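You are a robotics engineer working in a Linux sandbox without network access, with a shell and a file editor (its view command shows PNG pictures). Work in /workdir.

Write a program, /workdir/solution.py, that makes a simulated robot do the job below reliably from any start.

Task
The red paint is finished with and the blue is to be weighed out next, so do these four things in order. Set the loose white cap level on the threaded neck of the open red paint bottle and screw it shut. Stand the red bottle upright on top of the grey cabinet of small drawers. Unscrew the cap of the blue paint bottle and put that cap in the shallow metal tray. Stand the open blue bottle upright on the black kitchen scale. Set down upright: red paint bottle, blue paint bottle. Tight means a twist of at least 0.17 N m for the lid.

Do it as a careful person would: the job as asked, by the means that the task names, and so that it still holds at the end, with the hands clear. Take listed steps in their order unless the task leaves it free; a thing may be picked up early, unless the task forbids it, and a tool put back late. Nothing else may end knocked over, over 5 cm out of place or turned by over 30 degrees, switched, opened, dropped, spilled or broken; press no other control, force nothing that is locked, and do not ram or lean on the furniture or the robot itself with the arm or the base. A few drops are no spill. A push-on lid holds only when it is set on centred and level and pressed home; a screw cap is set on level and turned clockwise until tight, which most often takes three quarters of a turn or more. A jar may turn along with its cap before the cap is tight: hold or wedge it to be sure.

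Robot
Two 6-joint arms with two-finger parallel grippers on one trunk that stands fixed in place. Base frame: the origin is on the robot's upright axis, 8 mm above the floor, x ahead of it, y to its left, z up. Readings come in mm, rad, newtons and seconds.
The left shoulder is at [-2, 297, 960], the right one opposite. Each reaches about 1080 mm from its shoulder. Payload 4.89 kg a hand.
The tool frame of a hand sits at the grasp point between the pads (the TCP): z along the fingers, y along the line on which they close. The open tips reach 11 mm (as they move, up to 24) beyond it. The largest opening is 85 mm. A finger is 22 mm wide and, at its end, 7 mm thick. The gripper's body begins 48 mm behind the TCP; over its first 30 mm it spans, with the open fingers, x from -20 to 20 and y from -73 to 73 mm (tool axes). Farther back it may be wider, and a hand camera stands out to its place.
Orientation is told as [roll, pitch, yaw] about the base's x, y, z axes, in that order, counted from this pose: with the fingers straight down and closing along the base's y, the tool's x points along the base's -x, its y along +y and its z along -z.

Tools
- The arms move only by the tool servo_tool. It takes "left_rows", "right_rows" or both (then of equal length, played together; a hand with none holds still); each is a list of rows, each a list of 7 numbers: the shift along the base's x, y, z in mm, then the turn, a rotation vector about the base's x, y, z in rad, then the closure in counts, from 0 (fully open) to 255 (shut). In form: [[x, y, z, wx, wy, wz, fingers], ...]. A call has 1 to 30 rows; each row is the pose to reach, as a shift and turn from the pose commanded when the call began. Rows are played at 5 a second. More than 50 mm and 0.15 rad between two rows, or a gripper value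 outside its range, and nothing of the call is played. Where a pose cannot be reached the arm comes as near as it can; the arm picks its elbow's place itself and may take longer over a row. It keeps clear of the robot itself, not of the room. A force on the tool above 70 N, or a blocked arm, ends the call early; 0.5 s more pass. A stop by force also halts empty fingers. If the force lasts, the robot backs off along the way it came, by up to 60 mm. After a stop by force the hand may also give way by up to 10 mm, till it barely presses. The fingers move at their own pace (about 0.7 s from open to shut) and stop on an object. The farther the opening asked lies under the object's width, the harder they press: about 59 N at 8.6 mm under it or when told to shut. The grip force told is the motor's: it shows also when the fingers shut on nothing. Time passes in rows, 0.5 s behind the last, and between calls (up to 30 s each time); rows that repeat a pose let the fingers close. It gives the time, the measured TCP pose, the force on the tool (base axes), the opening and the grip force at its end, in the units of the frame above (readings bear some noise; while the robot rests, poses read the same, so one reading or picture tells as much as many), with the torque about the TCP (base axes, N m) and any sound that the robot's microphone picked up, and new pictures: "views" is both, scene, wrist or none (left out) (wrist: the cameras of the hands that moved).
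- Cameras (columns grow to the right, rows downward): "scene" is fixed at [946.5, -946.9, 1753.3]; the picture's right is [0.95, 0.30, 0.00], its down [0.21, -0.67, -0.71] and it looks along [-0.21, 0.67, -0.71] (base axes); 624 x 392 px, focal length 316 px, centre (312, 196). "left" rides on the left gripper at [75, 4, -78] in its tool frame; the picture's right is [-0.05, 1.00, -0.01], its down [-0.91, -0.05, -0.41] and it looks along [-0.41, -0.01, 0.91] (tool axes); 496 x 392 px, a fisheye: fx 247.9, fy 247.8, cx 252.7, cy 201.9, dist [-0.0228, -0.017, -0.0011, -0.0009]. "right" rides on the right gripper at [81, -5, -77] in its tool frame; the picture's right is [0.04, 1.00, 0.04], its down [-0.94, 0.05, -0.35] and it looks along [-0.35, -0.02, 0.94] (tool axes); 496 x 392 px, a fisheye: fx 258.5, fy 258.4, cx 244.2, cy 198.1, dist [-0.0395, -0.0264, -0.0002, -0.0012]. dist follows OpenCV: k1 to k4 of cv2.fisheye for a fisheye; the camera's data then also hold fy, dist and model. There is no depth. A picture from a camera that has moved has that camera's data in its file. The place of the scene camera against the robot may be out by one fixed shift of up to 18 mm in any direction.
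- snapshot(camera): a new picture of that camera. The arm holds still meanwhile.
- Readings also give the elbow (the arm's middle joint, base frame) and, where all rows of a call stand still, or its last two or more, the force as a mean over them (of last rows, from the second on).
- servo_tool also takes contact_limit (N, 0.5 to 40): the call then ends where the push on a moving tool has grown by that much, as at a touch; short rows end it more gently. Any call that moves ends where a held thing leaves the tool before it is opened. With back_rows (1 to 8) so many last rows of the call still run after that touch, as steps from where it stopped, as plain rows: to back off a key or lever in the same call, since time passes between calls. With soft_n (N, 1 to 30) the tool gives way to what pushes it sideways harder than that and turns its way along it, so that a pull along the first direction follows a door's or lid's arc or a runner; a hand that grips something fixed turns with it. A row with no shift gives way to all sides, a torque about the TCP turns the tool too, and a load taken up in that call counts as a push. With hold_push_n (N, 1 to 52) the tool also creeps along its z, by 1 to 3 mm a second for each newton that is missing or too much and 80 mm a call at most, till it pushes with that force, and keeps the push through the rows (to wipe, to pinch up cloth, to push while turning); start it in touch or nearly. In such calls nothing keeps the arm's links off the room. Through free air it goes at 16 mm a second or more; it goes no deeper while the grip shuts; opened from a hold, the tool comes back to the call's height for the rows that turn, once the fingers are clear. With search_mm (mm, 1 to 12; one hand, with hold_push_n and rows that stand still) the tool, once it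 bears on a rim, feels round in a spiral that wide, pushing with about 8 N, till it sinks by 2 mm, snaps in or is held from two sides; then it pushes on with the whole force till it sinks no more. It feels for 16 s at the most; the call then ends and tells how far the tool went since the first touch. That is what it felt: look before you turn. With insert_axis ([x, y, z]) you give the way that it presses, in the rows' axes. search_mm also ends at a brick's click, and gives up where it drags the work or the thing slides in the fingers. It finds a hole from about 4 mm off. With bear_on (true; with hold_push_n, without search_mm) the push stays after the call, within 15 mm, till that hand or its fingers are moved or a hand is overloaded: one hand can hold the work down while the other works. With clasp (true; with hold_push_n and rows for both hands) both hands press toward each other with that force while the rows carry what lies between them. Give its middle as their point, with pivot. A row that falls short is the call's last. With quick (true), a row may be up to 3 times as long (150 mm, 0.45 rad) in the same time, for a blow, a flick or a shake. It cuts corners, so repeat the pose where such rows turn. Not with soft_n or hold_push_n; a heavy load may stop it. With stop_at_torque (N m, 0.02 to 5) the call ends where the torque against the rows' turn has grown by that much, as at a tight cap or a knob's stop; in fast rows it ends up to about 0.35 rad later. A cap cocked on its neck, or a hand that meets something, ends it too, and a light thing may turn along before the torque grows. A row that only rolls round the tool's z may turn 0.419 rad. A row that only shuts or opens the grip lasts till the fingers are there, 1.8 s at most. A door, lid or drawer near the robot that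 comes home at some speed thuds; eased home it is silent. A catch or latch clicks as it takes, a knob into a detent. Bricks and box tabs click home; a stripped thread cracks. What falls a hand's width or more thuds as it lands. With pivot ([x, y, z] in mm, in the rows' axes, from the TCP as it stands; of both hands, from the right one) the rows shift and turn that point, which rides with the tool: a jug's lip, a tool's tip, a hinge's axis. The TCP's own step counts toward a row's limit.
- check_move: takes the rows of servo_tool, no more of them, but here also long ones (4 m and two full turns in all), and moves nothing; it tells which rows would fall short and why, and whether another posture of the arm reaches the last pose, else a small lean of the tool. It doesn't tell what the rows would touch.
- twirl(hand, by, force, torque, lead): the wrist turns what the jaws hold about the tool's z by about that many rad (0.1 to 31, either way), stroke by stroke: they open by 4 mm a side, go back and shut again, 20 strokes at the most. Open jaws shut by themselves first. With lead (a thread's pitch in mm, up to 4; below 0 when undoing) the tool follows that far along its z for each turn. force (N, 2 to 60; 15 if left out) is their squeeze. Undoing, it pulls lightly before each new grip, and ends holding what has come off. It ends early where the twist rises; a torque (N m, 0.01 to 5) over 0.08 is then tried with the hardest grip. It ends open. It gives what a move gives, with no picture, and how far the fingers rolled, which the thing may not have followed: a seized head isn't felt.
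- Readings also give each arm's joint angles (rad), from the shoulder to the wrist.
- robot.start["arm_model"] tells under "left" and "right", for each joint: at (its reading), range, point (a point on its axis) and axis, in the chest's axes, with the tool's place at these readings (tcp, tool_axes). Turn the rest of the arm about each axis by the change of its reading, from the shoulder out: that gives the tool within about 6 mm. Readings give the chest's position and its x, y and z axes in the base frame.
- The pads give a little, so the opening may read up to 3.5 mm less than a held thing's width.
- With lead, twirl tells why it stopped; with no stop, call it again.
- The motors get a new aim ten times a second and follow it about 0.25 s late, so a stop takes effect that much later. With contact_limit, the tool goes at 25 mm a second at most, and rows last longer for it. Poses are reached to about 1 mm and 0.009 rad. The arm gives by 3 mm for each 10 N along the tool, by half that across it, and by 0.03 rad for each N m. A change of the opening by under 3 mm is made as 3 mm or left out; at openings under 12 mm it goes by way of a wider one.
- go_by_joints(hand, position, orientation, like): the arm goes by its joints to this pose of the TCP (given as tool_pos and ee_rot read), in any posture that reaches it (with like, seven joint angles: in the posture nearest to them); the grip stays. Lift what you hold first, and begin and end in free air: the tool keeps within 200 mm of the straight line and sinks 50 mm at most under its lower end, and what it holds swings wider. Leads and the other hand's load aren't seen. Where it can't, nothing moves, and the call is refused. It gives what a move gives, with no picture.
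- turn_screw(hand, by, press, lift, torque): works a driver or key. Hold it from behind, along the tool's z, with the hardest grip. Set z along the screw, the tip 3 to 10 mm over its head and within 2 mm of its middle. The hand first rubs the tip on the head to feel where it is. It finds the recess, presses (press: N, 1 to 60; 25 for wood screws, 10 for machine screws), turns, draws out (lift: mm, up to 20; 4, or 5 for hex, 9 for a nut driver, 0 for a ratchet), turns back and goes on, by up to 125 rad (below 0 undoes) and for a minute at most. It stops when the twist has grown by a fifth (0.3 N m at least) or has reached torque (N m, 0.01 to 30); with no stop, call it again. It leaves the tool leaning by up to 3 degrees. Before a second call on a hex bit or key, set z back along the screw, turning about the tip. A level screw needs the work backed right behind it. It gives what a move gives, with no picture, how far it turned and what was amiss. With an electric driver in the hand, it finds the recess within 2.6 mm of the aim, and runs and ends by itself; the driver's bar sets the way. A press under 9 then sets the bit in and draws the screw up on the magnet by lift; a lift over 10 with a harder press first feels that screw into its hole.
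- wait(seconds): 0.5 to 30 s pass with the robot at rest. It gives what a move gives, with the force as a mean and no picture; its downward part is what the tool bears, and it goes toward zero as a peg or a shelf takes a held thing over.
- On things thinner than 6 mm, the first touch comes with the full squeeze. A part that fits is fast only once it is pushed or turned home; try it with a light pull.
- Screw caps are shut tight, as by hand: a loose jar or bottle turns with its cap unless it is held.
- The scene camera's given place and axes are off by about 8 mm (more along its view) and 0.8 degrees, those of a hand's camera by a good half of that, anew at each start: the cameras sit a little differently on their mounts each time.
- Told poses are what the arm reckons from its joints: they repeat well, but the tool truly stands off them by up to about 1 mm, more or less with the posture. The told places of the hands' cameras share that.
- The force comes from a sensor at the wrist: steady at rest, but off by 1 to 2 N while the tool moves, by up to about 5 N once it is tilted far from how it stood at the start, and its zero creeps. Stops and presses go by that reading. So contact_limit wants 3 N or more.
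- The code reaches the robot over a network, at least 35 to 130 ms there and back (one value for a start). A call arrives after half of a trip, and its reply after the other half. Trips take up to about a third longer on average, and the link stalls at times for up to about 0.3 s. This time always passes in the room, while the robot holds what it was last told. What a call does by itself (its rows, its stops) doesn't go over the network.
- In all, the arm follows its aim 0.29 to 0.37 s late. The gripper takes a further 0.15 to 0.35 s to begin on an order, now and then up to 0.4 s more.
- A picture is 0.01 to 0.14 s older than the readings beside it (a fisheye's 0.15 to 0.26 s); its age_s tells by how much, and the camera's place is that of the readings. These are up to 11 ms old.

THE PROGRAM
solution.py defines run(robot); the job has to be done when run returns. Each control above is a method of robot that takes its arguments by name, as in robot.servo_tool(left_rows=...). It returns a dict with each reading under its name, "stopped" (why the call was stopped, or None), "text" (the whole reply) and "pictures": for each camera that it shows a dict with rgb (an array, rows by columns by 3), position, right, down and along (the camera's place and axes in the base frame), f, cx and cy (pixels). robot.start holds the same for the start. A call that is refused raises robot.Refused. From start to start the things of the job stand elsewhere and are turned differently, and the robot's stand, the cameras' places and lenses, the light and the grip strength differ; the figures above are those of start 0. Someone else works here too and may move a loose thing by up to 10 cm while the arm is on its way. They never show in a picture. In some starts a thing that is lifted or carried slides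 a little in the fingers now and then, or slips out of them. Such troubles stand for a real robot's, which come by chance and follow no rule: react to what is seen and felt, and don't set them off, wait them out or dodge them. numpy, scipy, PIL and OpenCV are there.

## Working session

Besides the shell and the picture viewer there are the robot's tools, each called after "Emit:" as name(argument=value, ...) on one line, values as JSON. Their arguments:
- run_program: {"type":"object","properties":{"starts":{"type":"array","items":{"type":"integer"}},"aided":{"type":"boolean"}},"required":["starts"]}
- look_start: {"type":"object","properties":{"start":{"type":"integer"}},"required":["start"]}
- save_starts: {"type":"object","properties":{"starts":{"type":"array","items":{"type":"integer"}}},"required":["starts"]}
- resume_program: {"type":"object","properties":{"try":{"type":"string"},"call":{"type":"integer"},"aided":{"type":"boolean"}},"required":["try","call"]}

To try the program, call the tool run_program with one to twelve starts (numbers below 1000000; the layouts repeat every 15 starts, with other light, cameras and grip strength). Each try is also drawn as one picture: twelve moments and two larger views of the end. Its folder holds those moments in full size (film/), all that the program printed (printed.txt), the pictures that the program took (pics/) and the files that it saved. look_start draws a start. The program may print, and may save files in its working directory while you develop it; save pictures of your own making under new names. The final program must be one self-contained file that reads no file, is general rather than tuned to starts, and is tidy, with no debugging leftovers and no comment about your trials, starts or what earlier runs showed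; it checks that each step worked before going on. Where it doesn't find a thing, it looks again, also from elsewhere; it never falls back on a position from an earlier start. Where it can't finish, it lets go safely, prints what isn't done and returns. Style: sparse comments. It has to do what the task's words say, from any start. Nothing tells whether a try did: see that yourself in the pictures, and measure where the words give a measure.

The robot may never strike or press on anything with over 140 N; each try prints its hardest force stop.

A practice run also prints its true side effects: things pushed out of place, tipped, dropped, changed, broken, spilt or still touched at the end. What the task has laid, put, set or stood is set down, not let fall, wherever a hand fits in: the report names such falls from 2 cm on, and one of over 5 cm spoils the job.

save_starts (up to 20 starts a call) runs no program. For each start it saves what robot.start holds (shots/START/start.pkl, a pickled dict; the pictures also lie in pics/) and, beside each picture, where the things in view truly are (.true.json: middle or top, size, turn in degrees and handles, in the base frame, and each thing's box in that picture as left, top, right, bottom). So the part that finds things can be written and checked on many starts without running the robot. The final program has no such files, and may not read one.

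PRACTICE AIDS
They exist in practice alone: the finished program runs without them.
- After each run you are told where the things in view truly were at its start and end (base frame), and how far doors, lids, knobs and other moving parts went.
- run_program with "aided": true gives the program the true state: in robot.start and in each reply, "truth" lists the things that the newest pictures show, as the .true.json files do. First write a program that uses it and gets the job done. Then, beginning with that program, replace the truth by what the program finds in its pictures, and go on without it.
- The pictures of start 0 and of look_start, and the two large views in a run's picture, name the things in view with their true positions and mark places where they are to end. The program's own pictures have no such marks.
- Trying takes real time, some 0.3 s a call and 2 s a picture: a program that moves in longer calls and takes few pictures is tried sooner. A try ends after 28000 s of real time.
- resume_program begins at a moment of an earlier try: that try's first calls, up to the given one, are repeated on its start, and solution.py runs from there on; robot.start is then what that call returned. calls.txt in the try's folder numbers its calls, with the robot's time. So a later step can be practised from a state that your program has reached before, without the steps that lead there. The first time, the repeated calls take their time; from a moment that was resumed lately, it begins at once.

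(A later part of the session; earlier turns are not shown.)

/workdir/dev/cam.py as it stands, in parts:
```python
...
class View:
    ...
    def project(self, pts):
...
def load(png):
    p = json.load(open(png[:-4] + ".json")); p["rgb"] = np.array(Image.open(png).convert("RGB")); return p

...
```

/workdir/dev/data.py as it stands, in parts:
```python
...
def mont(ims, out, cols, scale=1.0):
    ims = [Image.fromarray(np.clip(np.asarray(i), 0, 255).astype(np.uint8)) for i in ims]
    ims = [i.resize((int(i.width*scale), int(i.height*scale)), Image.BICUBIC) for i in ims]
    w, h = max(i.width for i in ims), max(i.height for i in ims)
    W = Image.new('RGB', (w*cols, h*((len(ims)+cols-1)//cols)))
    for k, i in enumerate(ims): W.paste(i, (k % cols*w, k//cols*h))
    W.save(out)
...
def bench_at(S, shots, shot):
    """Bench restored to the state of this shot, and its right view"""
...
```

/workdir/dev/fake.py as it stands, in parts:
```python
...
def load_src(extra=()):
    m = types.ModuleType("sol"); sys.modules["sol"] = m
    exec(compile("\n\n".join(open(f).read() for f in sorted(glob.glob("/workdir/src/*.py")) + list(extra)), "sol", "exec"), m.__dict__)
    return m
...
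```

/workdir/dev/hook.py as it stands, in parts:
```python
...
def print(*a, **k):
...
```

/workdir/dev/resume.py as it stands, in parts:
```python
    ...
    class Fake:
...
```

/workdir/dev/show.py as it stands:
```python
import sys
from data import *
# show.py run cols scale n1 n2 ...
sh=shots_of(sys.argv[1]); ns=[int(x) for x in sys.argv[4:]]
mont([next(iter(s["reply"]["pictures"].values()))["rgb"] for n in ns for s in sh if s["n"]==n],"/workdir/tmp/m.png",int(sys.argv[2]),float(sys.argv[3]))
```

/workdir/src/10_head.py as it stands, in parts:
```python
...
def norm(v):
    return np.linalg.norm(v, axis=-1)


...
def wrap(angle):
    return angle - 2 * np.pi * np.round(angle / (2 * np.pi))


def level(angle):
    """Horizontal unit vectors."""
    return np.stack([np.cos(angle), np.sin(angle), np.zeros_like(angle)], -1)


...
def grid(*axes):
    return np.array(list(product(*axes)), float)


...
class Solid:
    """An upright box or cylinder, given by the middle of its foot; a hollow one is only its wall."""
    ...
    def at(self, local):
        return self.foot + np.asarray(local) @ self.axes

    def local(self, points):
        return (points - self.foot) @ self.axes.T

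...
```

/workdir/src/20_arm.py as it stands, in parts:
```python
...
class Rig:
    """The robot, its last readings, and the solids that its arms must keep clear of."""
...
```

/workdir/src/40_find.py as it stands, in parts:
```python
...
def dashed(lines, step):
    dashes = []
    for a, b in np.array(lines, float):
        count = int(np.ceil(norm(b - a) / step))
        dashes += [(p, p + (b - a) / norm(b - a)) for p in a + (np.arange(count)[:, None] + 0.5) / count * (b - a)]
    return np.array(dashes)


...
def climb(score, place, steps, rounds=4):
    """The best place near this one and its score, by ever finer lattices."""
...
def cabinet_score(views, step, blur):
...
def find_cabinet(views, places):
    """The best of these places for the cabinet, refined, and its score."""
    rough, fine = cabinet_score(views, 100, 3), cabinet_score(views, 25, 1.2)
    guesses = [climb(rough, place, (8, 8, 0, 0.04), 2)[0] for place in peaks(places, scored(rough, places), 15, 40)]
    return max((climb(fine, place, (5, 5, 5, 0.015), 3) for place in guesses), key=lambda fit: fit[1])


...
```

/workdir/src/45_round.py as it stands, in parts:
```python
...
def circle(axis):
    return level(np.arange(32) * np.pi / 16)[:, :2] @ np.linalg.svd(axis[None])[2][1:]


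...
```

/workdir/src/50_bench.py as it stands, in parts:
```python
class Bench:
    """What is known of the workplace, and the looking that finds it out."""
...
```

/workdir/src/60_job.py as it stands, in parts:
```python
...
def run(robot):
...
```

```bash
cd /workdir && cat src/30_view.py; sed -n 92,104p src/40_find.py; ls dev; cat dev/data.py dev/fake.py
```

```text
class View:
    """One picture with its camera. The mount is a correction to the camera's told place."""

    def __init__(self, picture, bodies, mount):
        self.rgb = np.asarray(picture["rgb"], np.float32)
        self.shade = np.log(self.rgb + 15)
        self.told = np.array([picture[key] for key in ("position", "right", "down", "along")], float)
        self.focal = np.array([picture["f"], picture.get("fy", picture["f"])])
        self.centre = np.array([picture["cx"], picture["cy"]])
        self.lens = np.r_[picture["dist"][::-1], 1] if picture.get("model") == "fisheye" else None
        self.mount = mount
        self.depth = self.free_depth(bodies)
        self.edge_maps = {}
        self.chroma = None

    @property
    def position(self):
        return self.told[0] + self.mount[:3] @ self.told[1:]

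    @property
    def axes(self):
        return Rotation.from_rotvec(self.mount[3:]).as_matrix() @ self.told[1:]

    def project(self, points):
        v = (points - self.position) @ self.axes.T
        if self.lens is None:
            return self.centre + self.focal * v[..., :2] / np.maximum(v[..., 2:], 1e-3)
        r = np.hypot(v[..., :1], v[..., 1:2]) + 1e-9
        angle = np.arctan2(r, v[..., 2:])
        return self.centre + self.focal * v[..., :2] / r * angle * np.polyval(self.lens, np.minimum(angle, 1.3) ** 2)

    def rays(self, pixels):
        m = (pixels - self.centre) / self.focal
        r = norm(m)[..., None] + 1e-9
        angle = np.arctan(r)
        for _ in range(0 if self.lens is None else 8):
            angle = r / np.polyval(self.lens, np.minimum(angle, 1.3) ** 2)
        return np.concatenate([m / r * np.sin(angle), np.cos(angle)], -1) @ self.axes

    def free_depth(self, bodies):
        """How far each pixel sees before the robot, or the rim of the lens, is in the way."""
        rows, columns = self.rgb.shape[:2]
        pixels = np.stack(np.meshgrid(np.arange(0, columns, 4), np.arange(0, rows, 4)), -1) + 1.5
        rays, depth = self.rays(pixels), np.full(pixels.shape[:2], 1e4, np.float32)
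        for centre, radius in zip(*bodies):
            offset = centre - self.position
            if norm(offset) > radius + 25:
                ahead = rays @ offset
                hit = (ahead > 0) & (offset @ offset - ahead ** 2 < (radius + 2) ** 2)
                depth[hit] = np.minimum(depth[hit], ahead[hit])
        if self.lens is not None:
            depth[norm(pixels - self.centre) > 0.485 * columns] = 0
        return cv2.resize(depth, (columns, rows), interpolation=cv2.INTER_NEAREST)

    def read(self, image, points):
        """The image's values at these points; NaN where they are out of sight."""
        pixels = self.project(points).reshape(-1, 2).astype(np.float32)
        count = len(pixels)
        pixels = np.resize(pixels, (-(-count // 1000), 1000, 2))
        values = cv2.remap(image, pixels, None, cv2.INTER_LINEAR, borderMode=cv2.BORDER_REPLICATE)
        values = values.reshape(-1, *image.shape[2:])[:count].reshape(points.shape[:-1] + image.shape[2:])
        depth = cv2.remap(self.depth, pixels, None, cv2.INTER_NEAREST).ravel()[:count]
        values[depth.reshape(points.shape[:-1]) < norm(points - self.position)] = np.nan
        return values

    def balance(self, points):
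        """Work out each pixel's saturation and hue, taking these points for grey."""
        grey = self.read(self.rgb, points)
        grey = grey[np.isfinite(grey[:, 0])]
        rgb = cv2.GaussianBlur(self.rgb, None, 0.6) / (np.median(grey, 0) + 1 if len(grey) > 10 else [145, 130, 120])
        self.chroma = np.float32(rgb @ level(np.arange(3) * 2 * np.pi / 3)[:, :2] / (rgb.max(-1, keepdims=True) + 0.05))

    def edges(self, blur):
        """Edge strength and doubled direction, so that the two sides of a line add up."""
        if blur not in self.edge_maps:
            shade = cv2.GaussianBlur(self.shade, None, 0.8)
            slope = cv2.Sobel(shade, -1, 1, 0) + 1j * cv2.Sobel(shade, -1, 0, 1)
            size = (np.abs(slope) ** 2).mean(-1)
            doubled = (slope ** 2).mean(-1) / (np.sqrt(size + 0.01) * (np.sqrt(size) + 0.4))
            self.edge_maps[blur] = cv2.GaussianBlur(np.float32(np.dstack([doubled.real, doubled.imag])), None, blur)
        return self.edge_maps[blur]

    def edge_match(self, dashes, blur):
        """How well the picture's edges run along these short lines, from -1 to 1."""
        ends = self.project(dashes)
        way = (ends[..., 1, :] - ends[..., 0, :]) @ [1, 1j] + 1e-9
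        edge = self.read(self.edges(blur), dashes[..., 0, :]) @ [1, 1j]
        return -np.real(edge * np.conj(way) / way)
def find_counter(views, cabinet):
    """The middle of the counter's top; the cabinet stands at its back."""
    w, d = COUNTER
    lines = [[(u, -d, 0), (u, 0, 0)] for u in (-w, w)]
    lines += [[(0, v, 0), (u, v, 0)] for u in (-w, w) for v in (-d, 21 - d)]
    middles = cabinet.at(grid(np.arange(-320, 321, 5), np.arange(-150, -60, 5), [0]))
    places = np.c_[middles, np.full(len(middles), cabinet.yaw)]
    guess = places[scored(outline_score(views, lines, 2), places).argmax()]
    return climb(outline_score(views, lines, 1), guess, (3, 3, 0, 0.005), 2)[0]


def rectangle(half, height):
    """The straight parts of an outline with rounded corners."""
base.py
cam.py
collect.py
data.py
dbg.py
dbg2.py
dbg3.py
dbg4.py
dbg5.py
dbg6.py
drop.py
e1.py
e2.py
e3.py
e4.py
e5.py
ed.py
fake.py
hook.py
kin.py
mont.py
r1.py
r2.py
r3.py
resume.py
show.py
sim.py
sim_patch.py
t_bot.py
t_cab.py
t_cab2.py
t_cal.py
t_cap.py
t_cap2.py
t_cap3.py
t_cap4.py
t_cap5.py
t_cap6.py
t_capdata.py
t_col.py
t_fall.py
t_fall2.py
t_fall3.py
t_hue.py
t_intray.py
t_intray2.py
t_over.py
t_pairs.py
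t_pairs2.py
t_pairs3.py
t_prof.py
t_rect.py
t_rest.py
t_round.py
t_scale.py
t_stand.py
t_still.py
t_tray.py
import pickle, glob, re, numpy as np
from PIL import Image
def datasets():
    out = {}
    for f in sorted(glob.glob("/workdir/runs/00[89]_start*/data.pkl")):
        out[int(re.search(r"start(\d+)", f).group(1))] = pickle.load(open(f, "rb"))
    return dict(sorted(out.items()))
def mont(ims, out, cols, scale=1.0):
    ims = [Image.fromarray(np.clip(np.asarray(i), 0, 255).astype(np.uint8)) for i in ims]
    ims = [i.resize((int(i.width*scale), int(i.height*scale)), Image.BICUBIC) for i in ims]
    w, h = max(i.width for i in ims), max(i.height for i in ims)
    W = Image.new('RGB', (w*cols, h*((len(ims)+cols-1)//cols)))
    for k, i in enumerate(ims): W.paste(i, (k % cols*w, k//cols*h))
    W.save(out)
from fake import *
def views_of(S, d, mount=None):
    """(start views dict, list of (tag, view))"""
    rig = S.Rig(Fake(d["start"]))
    def bodies():
        b = [a.body() for a in rig.arms.values()]
        return np.vstack([x[0] for x in b]), np.concatenate([x[1] for x in b])
    mounts = {c: np.zeros(6) for c in ("scene", "left", "right")}
    if mount is not None: mounts["right"] = mount
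    first = {c: S.View(d["start"]["pictures"][c], bodies(), mounts[c]) for c in mounts}
    out = []
    for s in d.get("shots", []):
        rig.reply = {**rig.reply, **s["reply"]}
        out.append((s["tag"], S.View(s["pic"], bodies(), mounts[s["name"]])))
    return first, out
def true_cab(S, T):
    top = T["small parts cabinet top"]
    return S.Solid(np.array(top["top"]) - 300 * S.UP, 300, (200, 80), np.radians(top["yaw"]))
def grey_of(S,v,cab):
    return np.nanmedian(v.read(v.rgb,cab.at(S.grid(np.arange(-230,730,15),np.arange(-300,-100,15),[0]))),0)
def paint_of(S,v,cab,foot):
    grey=grey_of(S,v,cab)
    ch=S.chroma(v,grey); ch=np.float32(np.dstack([ch.real,ch.imag]))
    col=np.nanmedian(v.read(ch,foot+S.grid([-5,0,5],[-5,0,5],[50,60])),0)@[1,1j]
    return S.paint_map(v,grey,col)
def shots_of(run):
    out=[]
    for name in sorted(glob.glob(f"/workdir/runs/{run}/shots*.pkl")):
        with open(name,"rb") as f:
            while True:
                try: out.append(pickle.load(f))
                except EOFError: break
    return out
def bench_at(S, shots, shot):
    """Bench restored to the state of this shot, and its right view"""
    rig=S.Rig(Fake(shots[0]["start"])); b=S.Bench(rig)
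    rig.reply={**rig.reply, **shot["reply"]}
    rig.solids.clear()
    for k,v in shot["solids"].items():
        cls=S.Round if "colour" in v or k=="cap" else S.Solid
        rig.solids[k]=cls(**{a:x for a,x in v.items() if a in cls.__dataclass_fields__})
    rig.carried=shot["carried"]; b.mount[:]=shot["mount"]; b.arm.pose=shot["pose"]
    v=b.views()[0]; v.balance(b.feet(15, clear_of=("scale","tray")))
    return b,v
import sys, pickle, glob, types, importlib.util, numpy as np
sys.path.insert(0,'/workdir/dev')
def load_src(extra=()):
    m = types.ModuleType("sol"); sys.modules["sol"] = m
    exec(compile("\n\n".join(open(f).read() for f in sorted(glob.glob("/workdir/src/*.py")) + list(extra)), "sol", "exec"), m.__dict__)
    return m
class Fake:
    class Refused(Exception): pass
    def __init__(self, start): self.start = start
np.set_printoptions(precision=2, suppress=True, linewidth=200)
```

```bash
cd /workdir && cat src/20_arm.py
```

```text
class Arm:
    """Kinematics, clearance and motion of one arm."""

    def __init__(self, rig, name):
        self.rig, self.name = rig, name
        start = rig.reply
        model = start["arm_model"][name]
        chest = np.array(start["chest position"])
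        points, axes = np.array(model["point"]) + chest, np.array(model["axis"])
        self.base, self.sign = points[0], axes[0][2]
        self.limits = np.delete(model["range"], 2, 0)
        self.offsets = (points[[1, 3, 5]] - self.base) @ axes[1]
        self.upper = norm(np.cross(points[3] - points[1], axes[1]))
        self.fore = norm(np.cross(points[4] - points[3], axes[1]))
        wrist = points[5] + axes[5] * ((points[6] - points[5]) @ axes[5])
        self.link, self.hand = norm(wrist - points[5]), norm(model["tcp"] + chest - wrist)
        self.aim, self.aim_axes = self.position, self.axes
        self.camera = (start["pictures"][name]["position"] - self.aim) @ self.axes
        self.gaze = start["pictures"][name]["along"] @ self.axes
        self.pose = np.r_[self.aim, np.arctan2(-self.axes[1, 0], -self.axes[0, 0]), 0, 0]
        self.flipped = False
        self.opening = FULL_OPENING
        self.load = NO_LOAD

    def reading(self, what):
        return np.array(self.rig.reply[f"{self.name}_{what}"], float)

    @property
    def position(self):
        return self.reading("tool_pos")

    @property
    def axes(self):
        return Rotation.from_euler("xyz", self.reading("ee_rot")).as_matrix() @ DOWN

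    @property
    def width(self):
        return float(self.reading("grip_width"))

    @property
    def empty(self):
        return self.width < self.opening + 1.2

    @property
    def joints(self):
        return np.delete(self.reading("joint angles"), 2)

    def solve(self, poses, flipped=None):
        """Joint angles for these poses, and how far each pose stays from the arm's limits."""
        axes = tool_axes(poses)
        wrist = poses[:, :3] - axes[:, :, 2] * self.hand - self.base
        out = np.sqrt(np.maximum(norm(wrist[:, :2]) ** 2 - self.offsets[2] ** 2, 1))
        swing = bearing(wrist) - np.arctan2(self.offsets[2], out)
        m = Rotation.from_rotvec(-swing[:, None] * UP).as_matrix() @ axes @ DOWN
        pitch = np.arctan2(m[:, 0, 2], m[:, 2, 2])
        sway = -np.arcsin(np.clip(m[:, 1, 2], -1, 1))
        spin = np.arctan2(m[:, 1, 0], m[:, 1, 1])
        if self.flipped if flipped is None else flipped:
            pitch, sway, spin = pitch + np.pi, np.pi - sway, spin + np.pi
        r, h = out - self.link * np.cos(pitch), wrist[:, 2] + self.link * np.sin(pitch)
        bend = (r * r + h * h - self.upper ** 2 - self.fore ** 2) / (2 * self.upper * self.fore)
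        elbow = np.arccos(np.clip(bend, -1, 1))
        lift = np.arctan2(r, h) - np.arctan2(self.fore * np.sin(elbow), self.upper + self.fore * np.cos(elbow))
        middle = self.limits[3].mean()
        q = np.stack([wrap(self.sign * swing), lift, elbow, wrap(lift + elbow - pitch - middle) + middle,
                      wrap(np.pi / 2 - self.sign * sway), wrap(-self.sign * spin)], -1)
        spare = np.minimum(q - self.limits[:, 0], self.limits[:, 1] - q) - [0.1, 0.1, 0.12, 0.1, 0.1, 0.04]
        return q, np.min([spare.min(-1), np.abs(np.cos(sway)) - 0.3, (out - 130) / 200], axis=0)

    def hand_spheres(self, opening):
        tip, y = tip_reach(opening), opening / 2
        finger = [(x, y + dy, tip - dz, r) for x in (-6, 6)
                  for dy, dz, r in ((5, 6, 6), (7, 14, 7), (8, 25, 8), (12, 38, 10))]
        finger += [(0, y + 20, tip - 46, 14), (0, 50, -66, 23), (0, 17, -70, 22)]
        body = [(0, 0, -112, 39), (0, 0, -150, 41), (0, 0, -195, 41), (-41, 0, -79, 17), (-41, 0, -94, 17),
                (*(self.camera - 11 * self.gaze), 23), (50, 0, -105, 16)]
        return np.vstack([finger, np.multiply(finger, [1, -1, 1, 1]), body])

    def link_spheres(self, q):
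        """Spheres round the links, from the base out, and the tool's place and axes."""
        swing = self.sign * q[:, 0]
        out, side = level(swing), level(swing + np.pi / 2)

        def along(angle):
            return out * np.sin(angle)[:, None] + UP * np.cos(angle)[:, None]

        upper, fore = self.upper * along(q[:, 1]), self.fore * along(q[:, 1] + q[:, 2])
        pitch = q[:, 1] + q[:, 2] - q[:, 3]
        link = self.link * along(pitch + np.pi / 2)
        turn = np.stack([pitch, self.sign * (np.pi / 2 - q[:, 4]), -self.sign * q[:, 5]], -1)
        axes = (Rotation.from_rotvec(swing[:, None] * UP) * Rotation.from_euler("YXZ", turn)).as_matrix() @ DOWN
        shoulder, elbow, end = (self.base + side * offset for offset in self.offsets)
        elbow, end = elbow + upper, end + upper + fore
        spheres = [(self.base + 0 * out, 68), (self.base + 0 * out - 90 * UP, 70)]
        spheres += [(shoulder + upper * k, r) for k, r in ((0, 70), (.2, 50), (.4, 48), (.6, 48), (.8, 50), (1, 70))]
        spheres += [(elbow + fore * k, r) for k, r in ((0, 68), (.2, 45), (.35, 42), (.5, 42), (.65, 42), (.8, 42), (1, 52))]
        spheres += [((elbow + fore + end) / 2, 44), (end, 54), (end + link / 2, 44), (end + link, 54)]
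        centres = np.stack([centre for centre, _ in spheres], 1)
        return centres, np.array([r for _, r in spheres], float), end + link + axes[:, :, 2] * self.hand, axes

    def spheres(self, q, opening, load):
        centres, radii, tcp, axes = self.link_spheres(q)
        hand = np.vstack([self.hand_spheres(opening), load])
        return np.concatenate([centres, tcp[:, None] + hand[:, :3] @ axes.transpose(0, 2, 1)], 1), np.r_[radii, hand[:, 3]]

    def body(self):
        centres, radii = self.spheres(self.joints[None], self.width, self.load)
        return centres[0], radii

    def joint_clearance(self, q, ignore=(), opening=None, load=None, others=None, leeway=0):
        centres, radii = self.spheres(q, max(self.opening, self.width) if opening is None else opening,
                                      self.load if load is None else load)
        gap = np.full(len(q), np.inf)
        for name, solid in self.rig.solids.items():
            if name not in ignore and name != self.rig.carried:
                gap = np.minimum(gap, (solid.distance(centres[:, 3:]) - radii[3:]).min(1) - max(0, solid.margin - leeway))
        for hand, links, margin in ((18, np.s_[:7], 10), (19, np.s_[13:15], 32)):
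            own = norm(centres[:, hand:, None] - centres[:, None, links]) - radii[hand:, None] - radii[links]
            gap = np.minimum(gap, own.min((1, 2)) - margin)
        for centre, radius in zip(*(others or self.rig.partner(self).body())):
            gap = np.minimum(gap, (norm(centres - centre) - radii).min(1) - radius - 3)
        return gap

    def clearance(self, poses, flipped=None, **conditions):
        """Room to spare at each pose; far below zero where it is out of reach."""
        q, spare = self.solve(poses, flipped)
        gap = np.where(spare > 0, 6 + 120 * spare, -1000)
        if (spare > 0).any():
            gap[spare > 0] = np.minimum(gap[spare > 0], self.joint_clearance(q[spare > 0], **conditions))
        return gap

    def effort(self, poses):
        return np.abs(self.solve(poses)[0] - self.joints) @ [1, 1, 1, 0.6, 0.6, 0.7]

    def waypoints(self, ends, count):
        """Free poses above, behind and round about the two ends of a way."""
        random = self.rig.random
        cloud = ends[0] + random.uniform(-0.3, 1.3, (count, 1)).clip(0, 1) * change(*ends)
        scatter = [150, 150, 0, 2, 0 if self.load.size else 0.4, 0]
        cloud += random.normal(0, scatter, (count, 6)) * random.uniform(0, 1, (count, 1))
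        cloud[:, 2] += random.exponential(90, count)
        heights = np.r_[ends[:, 2].max() + np.array([0, 30, 70, 140]), ends[:, 2].min() + np.array([30, 70, 140])]
        exits = [shifted(end, (z - end[2]) * UP) for end in ends for z in heights if z > end[2] + 1]
        nodes = np.vstack([*exits, backed(ends, 40), backed(ends, 100), cloud])
        return nodes[self.clearance(nodes) > 0]

    def leg_costs(self, starts, changes, ends):
        """Straight legs cost their length, and more where they are cramped or take a load high or off the counter."""
        counts = (span(changes) // 14).astype(int) + 2
        firsts, leg = np.cumsum(counts) - counts, np.repeat(np.arange(len(counts)), counts)
        poses = starts[leg] + changes[leg] * ((np.arange(len(leg)) - firsts[leg]) / (counts - 1)[leg])[:, None]
        q, spare = self.solve(poses)
        jumps = np.r_[False, (np.abs(np.diff(q, axis=0)).max(1) > 0.45) & (np.diff(leg) == 0)]
        blocked = np.maximum.reduceat(jumps | (spare < min(0, spare[0] - 0.01)), firsts)
        gap, open_ = np.zeros(len(poses)), ~blocked[leg]
        end_gaps = self.joint_clearance(self.solve(ends)[0])
        if open_.any():
            gap[open_] = self.joint_clearance(q[open_])
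        away = span(change(ends[:, None], poses[None]))
        blocked |= np.maximum.reduceat(gap < min(0, end_gaps[0] - 2) * np.maximum(0, 1 - (away[0] / 180) ** 2), firsts)
        rate = 1 + 0.4 * np.maximum(0, np.minimum(25, (end_gaps[:, None] + 0.3 * away).min(0)) - gap)
        if self.load.size:
            counter = self.rig.solids["counter"]
            rate += counter.distance(poses[:, :3]) / 70 + np.clip(counter.outside(poses[:, :3]) / 25 + 3, 0, 4)
        return np.where(blocked, np.inf, np.add.reduceat(rate, firsts) / counts * (span(changes) + 30))

    def route(self, goal):
        """The cheapest clear way to the goal through a cloud of waypoints, or None."""
        ends = np.array([self.pose, goal])
        for count in (0, 100, 400):
            nodes = np.vstack([ends, self.waypoints(ends, count)]) if count else ends
            nearest = np.argsort(span(change(nodes[:, None], nodes[None])), 1)[:, 1:7]
            pairs = np.unique(np.sort([(i, j) for i, row in enumerate(nearest) for j in (0, 1, *row) if j != i]), axis=0)
            changes = change(nodes[pairs[:, 0]], nodes[pairs[:, 1]])
            costs = self.leg_costs(nodes[pairs[:, 0]], changes, ends)
            graph = coo_matrix((costs, pairs.T), (len(nodes),) * 2)
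            totals, onward = csgraph.dijkstra(graph, directed=False, indices=1, return_predecessors=True)
            if totals[0] < (np.inf if count else 1.3 * span(changes[0]) + 80):
                stops, node = [self.pose], 0
                while node != 1:
                    stops.append(stops[-1] + change(nodes[node], nodes[onward[node]]))
                    node = onward[node]
                return stops[1:]
        return None

    def play(self, poses, **options):
        """Send one call's worth of poses and keep track of the commanded pose."""
        poses = np.array(poses)
        axes = tool_axes(poses)
        turns = Rotation.from_matrix(axes @ self.aim_axes.T).as_rotvec()
        closure = np.full((len(poses), 1), np.clip(255 * (1 - self.opening / FULL_OPENING), 0, 255))
        rows = np.hstack([poses[:, :3] - self.aim, turns, closure])
        stopped = self.rig.call("servo_tool", **{self.name + "_rows": rows.tolist()}, **options)["stopped"]
        self.pose, self.aim, self.aim_axes = poses[-1], poses[-1, :3], axes[-1]
        if stopped or "hold_push_n" in options or norm(self.position - self.aim) > 4:
            misses = norm(poses[:, :3] - self.position) + 100 * norm((axes - self.axes).reshape(-1, 9))
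            self.pose = poses[misses.argmin()]
            self.resync()
        if self.load.size and self.empty:
            raise Trouble("the load has slipped out of the fingers")
        return stopped

    def resync(self):
        self.aim, self.aim_axes = self.position, self.axes
        error = Rotation.from_matrix(tool_axes(self.pose).T @ self.axes).as_rotvec()
        self.pose = np.r_[self.aim, self.pose[3:]]
        if abs(error[2]) > 0.02:
            self.pose[5 if self.pose[4] else 3] -= error[2]

    def follow(self, stops, step=32, **options):
        """Go through the stops with an eased start and end; returns why it was cut short, if it was."""
        fine = np.vstack([self.pose] + [np.linspace(a, b, int(4 * span(b - a) / step) + 2)[1:]
                                        for a, b in zip([self.pose] + stops, stops)])
        last = len(fine) - 1
        marks = [min(1, last)]
        while marks[-1] < last:
            marks.append(marks[-1] + min(4, len(marks) + 1, (last - marks[-1] + 1) // 2))
        for part in np.array_split(fine[marks], -(-len(marks) // 26)):
            stopped = self.play(part, **options)
            if stopped or norm(self.position - part[-1, :3]) > 4:
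                return stopped
        return None

    def line(self, goal, step=20, **options):
        stopped = self.follow([self.pose + change(self.pose, goal)], step, **options)
        if stopped or norm(self.position - goal[:3]) > 6:
            raise Trouble(f"the {self.name} hand was stopped: {stopped}")

    def travel(self, goals, costs=(0,)):
        """Go to the cheapest of these poses that can be reached by a clear way; returns which it was."""
        goals = np.atleast_2d(goals)
        for i in np.argsort(costs)[:8]:
            if self.pose[4] == 0:
                self.pose = np.r_[self.pose[:3], self.pose[3] + self.pose[5] - goals[i, 5], 0, goals[i, 5]]
            stops = self.route(goals[i]) if costs[i] < 100 else None
            if stops:
                stopped = self.follow(stops)
                if stopped:
                    raise Trouble(f"the {self.name} hand was stopped: {stopped}")
                if norm(self.position - goals[i, :3]) < 4:
                    return i
        raise Trouble(f"the {self.name} hand has no clear way")

    def feel(self, shift, force=4):
        """Creep along the shift; True if something was touched."""
        count = int(np.clip(norm(shift) / 1.5, 2, 30))
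        stopped = self.play(np.linspace(self.pose, shifted(self.pose, shift), count + 1)[1:], contact_limit=force)
        if stopped and "force on the tool changed" not in stopped:
            raise Trouble(f"the {self.name} hand was stopped: {stopped}")
        return bool(stopped)

    def reach_in(self, pose, distance):
        self.line(backed(pose, distance))
        if self.feel(pose[:3] - self.pose[:3], 5) and norm(pose[:3] - self.position) > 4:
            self.line(backed(self.pose, distance))
            raise Trouble(f"something is in the way of the {self.name} hand")

    def grip(self, opening):
        if opening != self.opening:
            self.opening = opening
            self.play([self.pose])
        return self.width

    def flip_to(self, pose):
        """Swing the wrist over into its other posture."""
        q = self.solve(pose[None], flipped=True)[0][0]
        angles = Rotation.from_matrix(tool_axes(pose) @ DOWN).as_euler("xyz")
        self.rig.call("go_by_joints", hand=self.name, position=pose[:3].tolist(), orientation=angles.tolist(),
                      like=np.insert(q, 2, 0).tolist())
        if np.abs(self.joints - q).max() > 0.1:
            raise Trouble(f"the {self.name} wrist did not swing over")
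        self.flipped, self.pose, self.aim, self.aim_axes = True, pose, pose[:3], tool_axes(pose)


class Rig:
    """The robot, its last readings, and the solids that its arms must keep clear of."""

    def __init__(self, robot):
        self.robot, self.reply = robot, robot.start
        self.carried = None
        self.random = np.random.default_rng(0)
        self.arms = {name: Arm(self, name) for name in ("left", "right")}
        self.solids = {"shelf": Solid(np.array([40.0, 0, 750]), 50, (140, 550), margin=10),
                       "mast": Solid(np.array([-60.0, 0, 800]), 900, radius=30, margin=10)}

    def partner(self, arm):
        return next(other for other in self.arms.values() if other is not arm)

    def bodies(self):
        centres, radii = zip(*(arm.body() for arm in self.arms.values()))
        return np.vstack(centres), np.concatenate(radii)

    def call(self, tool, **arguments):
        try:
            reply = getattr(self.robot, tool)(**arguments)
        except self.robot.Refused as refusal:
            raise Trouble(f"{tool} was refused: {refusal}") from None
        self.reply = {**self.reply, **reply}
        return reply
```

```bash
cd /workdir/dev && cat > t_cab3.py <<'E'
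from data import *
import json, time, sys
S=load_src()
def truth(n):
    for c in ("scene","right","left"):
        T=json.load(open(f"/workdir/shots/{n}/pics/000_{c}.true.json"))
        T=T if isinstance(T,list) else T.get("things",T)
        for t in T:
            if t["name"]=="small parts cabinet top": return t
def one(n):
    st=pickle.load(open(f"/workdir/shots/{n}/start.pkl","rb"))
    rig=S.Rig(Fake(st)); b=S.Bench(rig)
    t=truth(n); cab=S.Solid(np.array(t["top"])-300*S.UP,300,(200,80),np.radians(t["yaw"]))
    places = S.grid(np.arange(250, 1100, 24), np.arange(-900, 900, 24), [S.COUNTER_HEIGHT], np.arange(-np.pi, np.pi, 0.11))
    ahead = (places[:, :2] * S.level(places[:, 3] + np.pi / 2)[:, :2]).sum(-1)
    places = places[(ahead > 400) & (S.norm(places[:, :2]) < 1100)]
    views=b.views(); t0=time.time()
    place,score=S.find_cabinet(views,places)
    tp,ts=S.climb(S.cabinet_score(views,25,1.2),np.r_[cab.foot,cab.yaw],(5,5,5,0.015),3)
    each=[S.climb(S.cabinet_score([v],25,1.2),np.r_[cab.foot,cab.yaw],(8,8,8,0.015),3) for v in views]
    return f"{n} err {cab.local(place[:3]).round()} {np.degrees(S.wrap(place[3]-cab.yaw)):.1f} sc {score:.2f} near-true {ts:.2f} each "+" ".join(f"{k}:{e[1]:.2f}" for k,e in zip(st['pictures'],each))+f" {time.time()-t0:.0f}s"
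if __name__=="__main__":
    from multiprocessing import Pool
    for r in Pool(2).imap(one,range(60)): print(r,flush=True)
E
export OMP_NUM_THREADS=1; python3 t_cab3.py > /tmp/cab3.txt 2>&1; cat /tmp/cab3.txt
```

```text
0 err [-1. -6.  8.] 0.4 sc 0.26 near-true 0.26 each scene:0.33 right:0.25 left:0.31 8s
1 err [-4. -4. -5.] -0.1 sc 0.25 near-true 0.25 each scene:0.32 right:0.26 left:0.27 7s
2 err [-10. -26. -18.] 4.6 sc 0.15 near-true 0.15 each scene:0.17 right:0.30 left:0.23 7s
3 err [ 0. -5. -0.] -0.3 sc 0.22 near-true 0.22 each scene:0.30 right:0.19 left:0.32 8s
4 err [ 2. -4.  0.] 0.5 sc 0.26 near-true 0.26 each scene:0.28 right:0.26 left:0.28 8s
5 err [  6.   5. -10.] 0.2 sc 0.23 near-true 0.23 each scene:0.29 right:0.27 left:0.26 8s
6 err [-4.  1.  3.] 0.3 sc 0.21 near-true 0.21 each scene:0.25 right:0.22 left:0.32 8s
7 err [  5.  11. -18.] -0.4 sc 0.25 near-true 0.25 each scene:0.32 right:0.28 left:0.29 7s
8 err [-2. -4.  4.] 0.4 sc 0.23 near-true 0.23 each scene:0.29 right:0.22 left:0.29 8s
9 err [-2. 10. -5.] 0.1 sc 0.24 near-true 0.24 each scene:0.29 right:0.24 left:0.32 8s
10 err [-6. -4.  3.] 0.3 sc 0.26 near-true 0.26 each scene:0.38 right:0.30 left:0.22 7s
11 err [-11.  -8.  18.] 0.6 sc 0.21 near-true 0.21 each scene:0.31 right:0.21 left:0.30 8s
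12 err [-3. -6.  0.] 0.1 sc 0.24 near-true 0.24 each scene:0.27 right:0.23 left:0.30 7s
13 err [-16.  -5.   4.] 2.2 sc 0.17 near-true 0.17 each scene:0.14 right:0.23 left:0.21 8s
14 err [-2.  3. -2.] -0.5 sc 0.23 near-true 0.23 each scene:0.25 right:0.25 left:0.30 8s
15 err [-2. -4.  2.] -0.2 sc 0.20 near-true 0.20 each scene:0.33 right:0.21 left:0.17 8s
16 err [ 5.  3. -8.] 0.0 sc 0.22 near-true 0.22 each scene:0.25 right:0.24 left:0.31 7s
17 err [12. 11. -1.] 0.0 sc 0.19 near-true 0.19 each scene:0.33 right:0.24 left:0.22 8s
18 err [-1. -6. 10.] -0.7 sc 0.25 near-true 0.25 each scene:0.33 right:0.24 left:0.32 7s
19 err [-11.  -7.   6.] -0.9 sc 0.20 near-true 0.20 each scene:0.21 right:0.24 left:0.27 8s
20 err [ 11.  11. -20.] -1.1 sc 0.19 near-true 0.19 each scene:0.37 right:0.25 left:0.25 7s
21 err [1. 3. 3.] 0.6 sc 0.24 near-true 0.24 each scene:0.31 right:0.25 left:0.30 7s
22 err [  3.  10. -13.] -0.0 sc 0.19 near-true 0.19 each scene:0.34 right:0.29 left:0.26 8s
23 err [ 5.  4. -7.] -0.5 sc 0.22 near-true 0.22 each scene:0.22 right:0.25 left:0.31 8s
24 err [-3. -2.  2.] -0.6 sc 0.22 near-true 0.22 each scene:0.28 right:0.20 left:0.29 8s
25 err [-1. -6.  5.] 0.1 sc 0.28 near-true 0.27 each scene:0.35 right:0.27 left:0.26 8s
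26 err [  5.  16. -16.] 0.2 sc 0.20 near-true 0.20 each scene:0.26 right:0.24 left:0.30 8s
27 err [-2.  5. -4.] 0.1 sc 0.23 near-true 0.23 each scene:0.25 right:0.21 left:0.30 8s
28 err [ -1.  -6. -11.] 0.1 sc 0.17 near-true 0.17 each scene:0.32 right:0.26 left:0.24 8s
29 err [ 1.  0. -6.] 0.6 sc 0.16 near-true 0.16 each scene:0.16 right:0.20 left:0.30 8s
30 err [ 1.  4. -3.] -0.3 sc 0.23 near-true 0.23 each scene:0.33 right:0.24 left:0.29 8s
31 err [ 11.  18. -14.] 1.8 sc 0.20 near-true 0.19 each scene:0.33 right:0.22 left:0.30 7s
32 err [ 6. -1. -4.] -0.1 sc 0.17 near-true 0.17 each scene:0.20 right:0.19 left:0.24 8s
33 err [-7. -8.  8.] -0.3 sc 0.21 near-true 0.21 each scene:0.23 right:0.23 left:0.30 8s
34 err [ 7.  6. -4.] -0.6 sc 0.22 near-true 0.22 each scene:0.22 right:0.25 left:0.31 7s
35 err [ 4.  9. -2.] -0.0 sc 0.24 near-true 0.24 each scene:0.33 right:0.26 left:0.24 7s
36 err [-5. -4.  1.] 0.9 sc 0.25 near-true 0.25 each scene:0.31 right:0.25 left:0.29 7s
37 err [ 2.  3. -8.] -0.6 sc 0.21 near-true 0.21 each scene:0.19 right:0.27 left:0.22 7s
38 err [-2.  2. -4.] -0.7 sc 0.26 near-true 0.26 each scene:0.31 right:0.23 left:0.29 7s
39 err [-3.  9. -1.] 0.4 sc 0.22 near-true 0.22 each scene:0.31 right:0.21 left:0.32 8s
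40 err [ -6.   8. -14.] 0.3 sc 0.22 near-true 0.22 each scene:0.19 right:0.29 left:0.29 7s
41 err [  1.   6. -10.] 0.6 sc 0.24 near-true 0.24 each scene:0.24 right:0.23 left:0.31 8s
42 err [ 5. 15.  8.] -0.3 sc 0.21 near-true 0.21 each scene:0.35 right:0.22 left:0.31 7s
43 err [ 5. 10. 10.] 1.2 sc 0.20 near-true 0.20 each scene:0.31 right:0.24 left:0.25 8s
44 err [  7.  14. -11.] 0.3 sc 0.21 near-true 0.21 each scene:0.25 right:0.22 left:0.30 7s
45 err [ 0.  1. -4.] -0.1 sc 0.27 near-true 0.27 each scene:0.27 right:0.28 left:0.33 8s
46 err [-10.  -9.  10.] 0.5 sc 0.26 near-true 0.26 each scene:0.33 right:0.25 left:0.27 8s
47 err [ 5.  2. -1.] 0.3 sc 0.23 near-true 0.23 each scene:0.34 right:0.26 left:0.23 8s
48 err [ -7. -10.   8.] 0.3 sc 0.22 near-true 0.22 each scene:0.29 right:0.23 left:0.29 7s
49 err [ -3. -10.  10.] -0.8 sc 0.25 near-true 0.25 each scene:0.33 right:0.24 left:0.30 8s
50 err [  7.   6. -12.] -0.7 sc 0.24 near-true 0.24 each scene:0.35 right:0.28 left:0.25 8s
51 err [ 5. 10. -7.] -0.3 sc 0.21 near-true 0.21 each scene:0.25 right:0.21 left:0.31 9s
52 err [  9.  15. -15.] -0.2 sc 0.21 near-true 0.21 each scene:0.22 right:0.27 left:0.29 8s
53 err [  5.  13. -10.] 0.9 sc 0.19 near-true 0.19 each scene:0.19 right:0.26 left:0.30 8s
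54 err [-1.  5. -4.] 0.8 sc 0.24 near-true 0.24 each scene:0.26 right:0.23 left:0.32 8s
55 err [-3. -0.  9.] 0.5 sc 0.27 near-true 0.27 each scene:0.38 right:0.28 left:0.26 8s
56 err [-4. -0.  1.] 0.4 sc 0.26 near-true 0.26 each scene:0.32 right:0.26 left:0.29 8s
57 err [-2. 13. -9.] 0.6 sc 0.19 near-true 0.19 each scene:0.27 right:0.23 left:0.29 8s
58 err [  1.   6. -12.] 0.7 sc 0.21 near-true 0.23 each scene:0.38 right:0.28 left:0.27 8s
59 err [ -0.  10. -11.] 1.5 sc 0.21 near-true 0.21 each scene:0.30 right:0.23 left:0.28 8s
```

```bash
cd /workdir/dev && cat > t_cab4.py <<'E'
from data import *
import t_cab3, time, sys, os
S=t_cab3.S
def load(run):
    out=[]
    with open(f"/workdir/runs/{run}/shots.pkl","rb") as f:
        for _ in range(3): out.append(pickle.load(f))
    return out
def one(run):
    n=int(run.split("start")[1])
    shots=load(run)
    if "explore" not in shots[0]["where"]: return None
    t=t_cab3.truth(n); cab=S.Solid(np.array(t["top"])-300*S.UP,300,(200,80),np.radians(t["yaw"]))
    views=[bench_at(S,shots,s)[1] for s in shots]; b=bench_at(S,shots,shots[0])[0]
    c=b.solids["cabinet"]
    feet = c.at(S.grid(np.arange(-200, 201, 20), np.arange(-60, 61, 20), [0]))
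    place, score = S.find_cabinet(views[:2], np.c_[feet, np.full(len(feet), c.yaw)])
    tp,ts=S.climb(S.cabinet_score(views[:2],25,1.2),np.r_[cab.foot,cab.yaw],(5,5,5,0.015),3)
    each=[S.cabinet_score([v],25,1.2)(tp[None])[0] for v in views]
    return f"{run} first {cab.local(c.foot).round()} err {cab.local(place[:3]).round()} {np.degrees(S.wrap(place[3]-cab.yaw)):.1f} sc {score:.2f} near-true {ts:.2f} {cab.local(tp[:3]).round()} each {np.round(each,2)} counter {cab.local(b.solids['counter'].foot)[:2].round()}"
if __name__=="__main__":
    from multiprocessing import Pool
    runs=[os.path.basename(os.path.dirname(f)) for f in sorted(glob.glob("/workdir/runs/02[2-7]_*/shots.pkl"))]
    for r in Pool(2).imap(one,runs):
        if r: print(r,flush=True)
E
export OMP_NUM_THREADS=1; python3 t_cab4.py 2>&1 | tail -40; python3 show.py 027_start52 3 0.8 5 7 9
```

```text
022_start22 first [  3.  10. -13.] err [-3. -3. -4.] -0.7 sc 0.27 near-true 0.27 [-3. -1. -5.] each [0.31 0.23 0.07] counter [ 253. -127.]
022_start23 first [ 5.  4. -7.] err [ 1.  0. -6.] -0.5 sc 0.25 near-true 0.25 [ 2.  0. -6.] each [0.28 0.22 0.05] counter [ 249. -128.]
022_start25 first [-1. -6.  5.] err [ -3.   3. -12.] 0.3 sc 0.28 near-true 0.28 [ -3.   4. -14.] each [0.31 0.25 0.07] counter [ 251. -124.]
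022_start26 first [  5.  16. -16.] err [ 0.  6. -8.] -0.1 sc 0.27 near-true 0.27 [ 0.  6. -8.] each [0.3  0.25 0.09] counter [ 251. -119.]
022_start27 first [-2.  5. -4.] err [-9.  5. -8.] 0.4 sc 0.27 near-true 0.27 [-9.  5. -8.] each [0.3  0.23 0.19] counter [ 245. -119.]
023_start30 first [ 1.  4. -3.] err [ 7.  4. -4.] -0.1 sc 0.23 near-true 0.23 [ 7.  4. -4.] each [0.28 0.18 0.11] counter [ 253. -120.]
023_start31 first [ 11.  18. -14.] err [ 0.  1. -5.] -0.2 sc 0.23 near-true 0.23 [ 0.  0. -4.] each [0.28 0.18 0.08] counter [ 250. -106.]
023_start33 first [-7. -8.  8.] err [ 4. -5. -2.] -0.9 sc 0.20 near-true 0.20 [ 4. -3. -2.] each [0.28 0.13 0.15] counter [ 240. -133.]
023_start34 first [ 7.  6. -4.] err [ -0.   8. -12.] -0.8 sc 0.27 near-true 0.27 [  0.   8. -12.] each [0.28 0.26 0.13] counter [ 234. -124.]
023_start35 first [ 4.  9. -2.] err [ 1. -0. -2.] -0.1 sc 0.24 near-true 0.24 [ 1. -0. -2.] each [0.27 0.21 0.08] counter [ 251. -120.]
023_start36 first [-5. -4.  1.] err [-0.  4. -9.] 0.3 sc 0.25 near-true 0.26 [ -1.   4. -10.] each [0.29 0.22 0.09] counter [ 241. -122.]
023_start39 first [-3.  9. -1.] err [ 1.  5. -2.] -0.2 sc 0.31 near-true 0.30 [ 1.  6. -2.] each [0.28 0.33 0.14] counter [ 246. -120.]
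024_start41 first [  1.   6. -10.] err [ 8.  3. -9.] -0.3 sc 0.27 near-true 0.27 [  8.   3. -10.] each [0.32 0.22 0.14] counter [ 254. -129.]
024_start42 first [ 5. 15.  8.] err [-1.  2. -5.] 0.3 sc 0.26 near-true 0.26 [-2.  3. -6.] each [0.29 0.22 0.22] counter [ 246. -121.]
024_start43 first [ 5. 10. 10.] err [-0.  6. -6.] -0.2 sc 0.27 near-true 0.27 [ 0.  6. -6.] each [0.27 0.26 0.12] counter [ 249. -118.]
024_start44 first [  7.  14. -11.] err [  2.   8. -11.] 0.1 sc 0.25 near-true 0.25 [  1.   7. -11.] each [0.26 0.23 0.01] counter [ 246. -117.]
026_start45 first [ 0.  1. -4.] err [ 2.  7. -8.] 0.1 sc 0.25 near-true 0.25 [ 2.  5. -6.] each [0.3  0.2  0.19] counter [ 249. -121.]
026_start46 first [-10.  -9.  10.] err [-1.  0. -6.] -0.4 sc 0.24 near-true 0.24 [-1.  1. -6.] each [0.28 0.21 0.1 ] counter [ 241. -127.]
026_start47 first [ 5.  2. -1.] err [ 1.  2. -6.] -0.5 sc 0.26 near-true 0.26 [ 1.  2. -6.] each [0.29 0.23 0.08] counter [ 245. -124.]
026_start48 first [ -7. -10.   8.] err [ 2.  1. -0.] -0.4 sc 0.27 near-true 0.27 [3. 1. 0.] each [0.28 0.27 0.14] counter [ 245. -138.]
027_start49 first [ -3. -10.  10.] err [ 2.  6. -7.] -1.0 sc 0.25 near-true 0.27 [  1.   9. -14.] each [0.28 0.27 0.11] counter [ 240. -131.]
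027_start50 first [  7.   6. -12.] err [ 7.  3. -6.] -1.3 sc 0.24 near-true 0.24 [ 8.  3. -6.] each [0.29 0.19 0.07] counter [ 275. -131.]
027_start51 first [ 5. 10. -7.] err [ 1.  1. -8.] -0.7 sc 0.25 near-true 0.25 [ 1.  1. -9.] each [0.28 0.22 0.04] counter [ 242. -123.]
027_start52 first [  9.  15. -15.] err [ 4.  3. -8.] -2.3 sc 0.14 near-true 0.14 [ 4.  2. -6.] each [0.13 0.15 0.09] counter [254. -81.]
027_start53 first [  5.  13. -10.] err [-2.  3. -0.] 1.1 sc 0.23 near-true 0.23 [  0.   8. -10.] each [0.24 0.22 0.12] counter [ 218. -127.]
027_start54 first [-1.  5. -4.] err [-4.  6. -6.] -0.5 sc 0.27 near-true 0.27 [-4.  5. -5.] each [0.27 0.27 0.13] counter [ 257. -117.]
027_start55 first [-3. -0.  9.] err [-5.  5. -7.] 0.3 sc 0.26 near-true 0.26 [-5.  5. -6.] each [0.28 0.24 0.08] counter [ 245. -120.]
027_start56 first [-4. -0.  1.] err [-1.  0. -4.] -0.2 sc 0.28 near-true 0.28 [-1.  1. -5.] each [0.3  0.26 0.25] counter [ 243. -123.]
027_start57 first [-2. 13. -9.] err [  1.  -0. -11.] -0.0 sc 0.21 near-true 0.21 [  1.   1. -11.] each [0.28 0.14 0.2 ] counter [ 245. -110.]
027_start58 first [  1.   6. -12.] err [ -3.  -1. -11.] 0.5 sc 0.29 near-true 0.29 [ -2.   0. -11.] each [0.31 0.26 0.1 ] counter [ 249. -123.]
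```

View /workdir/tmp/m.png

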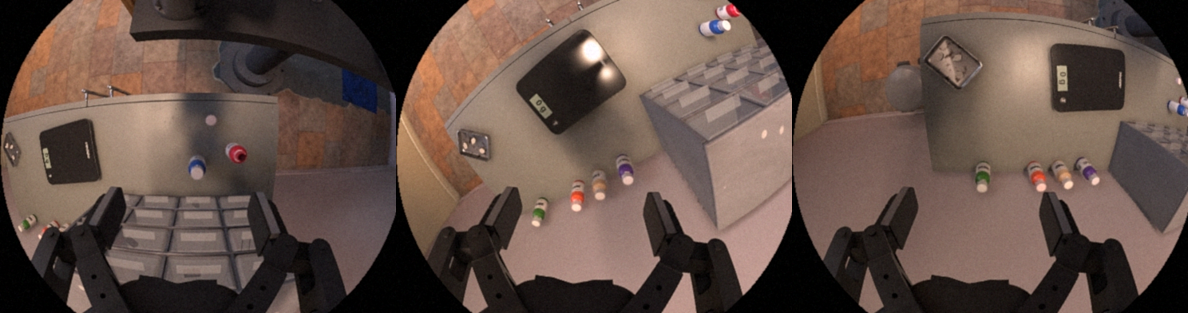

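```bash
cd /workdir/dev && cat > dbg7.py <<'E'
from data import *
import t_cab3, t_cab4, cv2
S=t_cab3.S
ims=[]
for run in ("027_start52","027_start55"):
    n=int(run.split("start")[1]); shots=t_cab4.load(run)
    t=t_cab3.truth(n); print(t); cab=S.Solid(np.array(t["top"])-300*S.UP,300,(200,80),np.radians(t["yaw"]))
    (w,d),h=S.CABINET,300
    lines = [[(u, -d, 0), (u, -d, h)] for u in np.linspace(-w, w, 5)]
    lines += [[(-w, -d, z), (w, -d, z)] for z in np.linspace(0, h, 5)] + [[(-w, d, h), (w, d, h)]]
    for u in (-w, w):
        lines += [[(u, -d, z), (u, d, z)] for z in (0, h)] + [[(u, d, 0), (u, d, h)]]
    pts=cab.at(S.dashed(lines,8)[:,0])
    for s in shots[:2]:
        v=bench_at(S,shots,s)[1]
        im=cv2.resize(np.clip(v.rgb*1.3,0,255).astype(np.uint8),None,fx=1.4,fy=1.4,interpolation=cv2.INTER_CUBIC)
        for p in v.project(pts): cv2.circle(im,tuple(np.round((p+.5)*1.4-.5).astype(int)),0,(0,255,0),-1)
        ims.append(im)
        print(S.climb(S.cabinet_score([v],25,1.2),np.r_[cab.foot,cab.yaw],(5,5,5,0.015),4))
mont(ims,"/workdir/tmp/m.png",2)
E
python3 dbg7.py
```

```text
{'name': 'small parts cabinet top', 'top': [668.0, -400.0, 1104.0], 'size': [388.0, 148.0], 'yaw': -88.0}
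(array([ 681.75, -400.  ,  785.88,   -1.51]), np.float64(0.16207722872623972))
(array([ 663.  , -405.62,  798.38,   -1.52]), np.float64(0.16070963578782863))
{'name': 'small parts cabinet top', 'top': [656.0, -392.0, 1096.0], 'size': [388.0, 148.0], 'yaw': -86.0}
(array([ 662.88, -387.62,  786.62,   -1.5 ]), np.float64(0.28421314787729896))
(array([ 659.12, -388.25,  791.62,   -1.49]), np.float64(0.24651156270448135))
```

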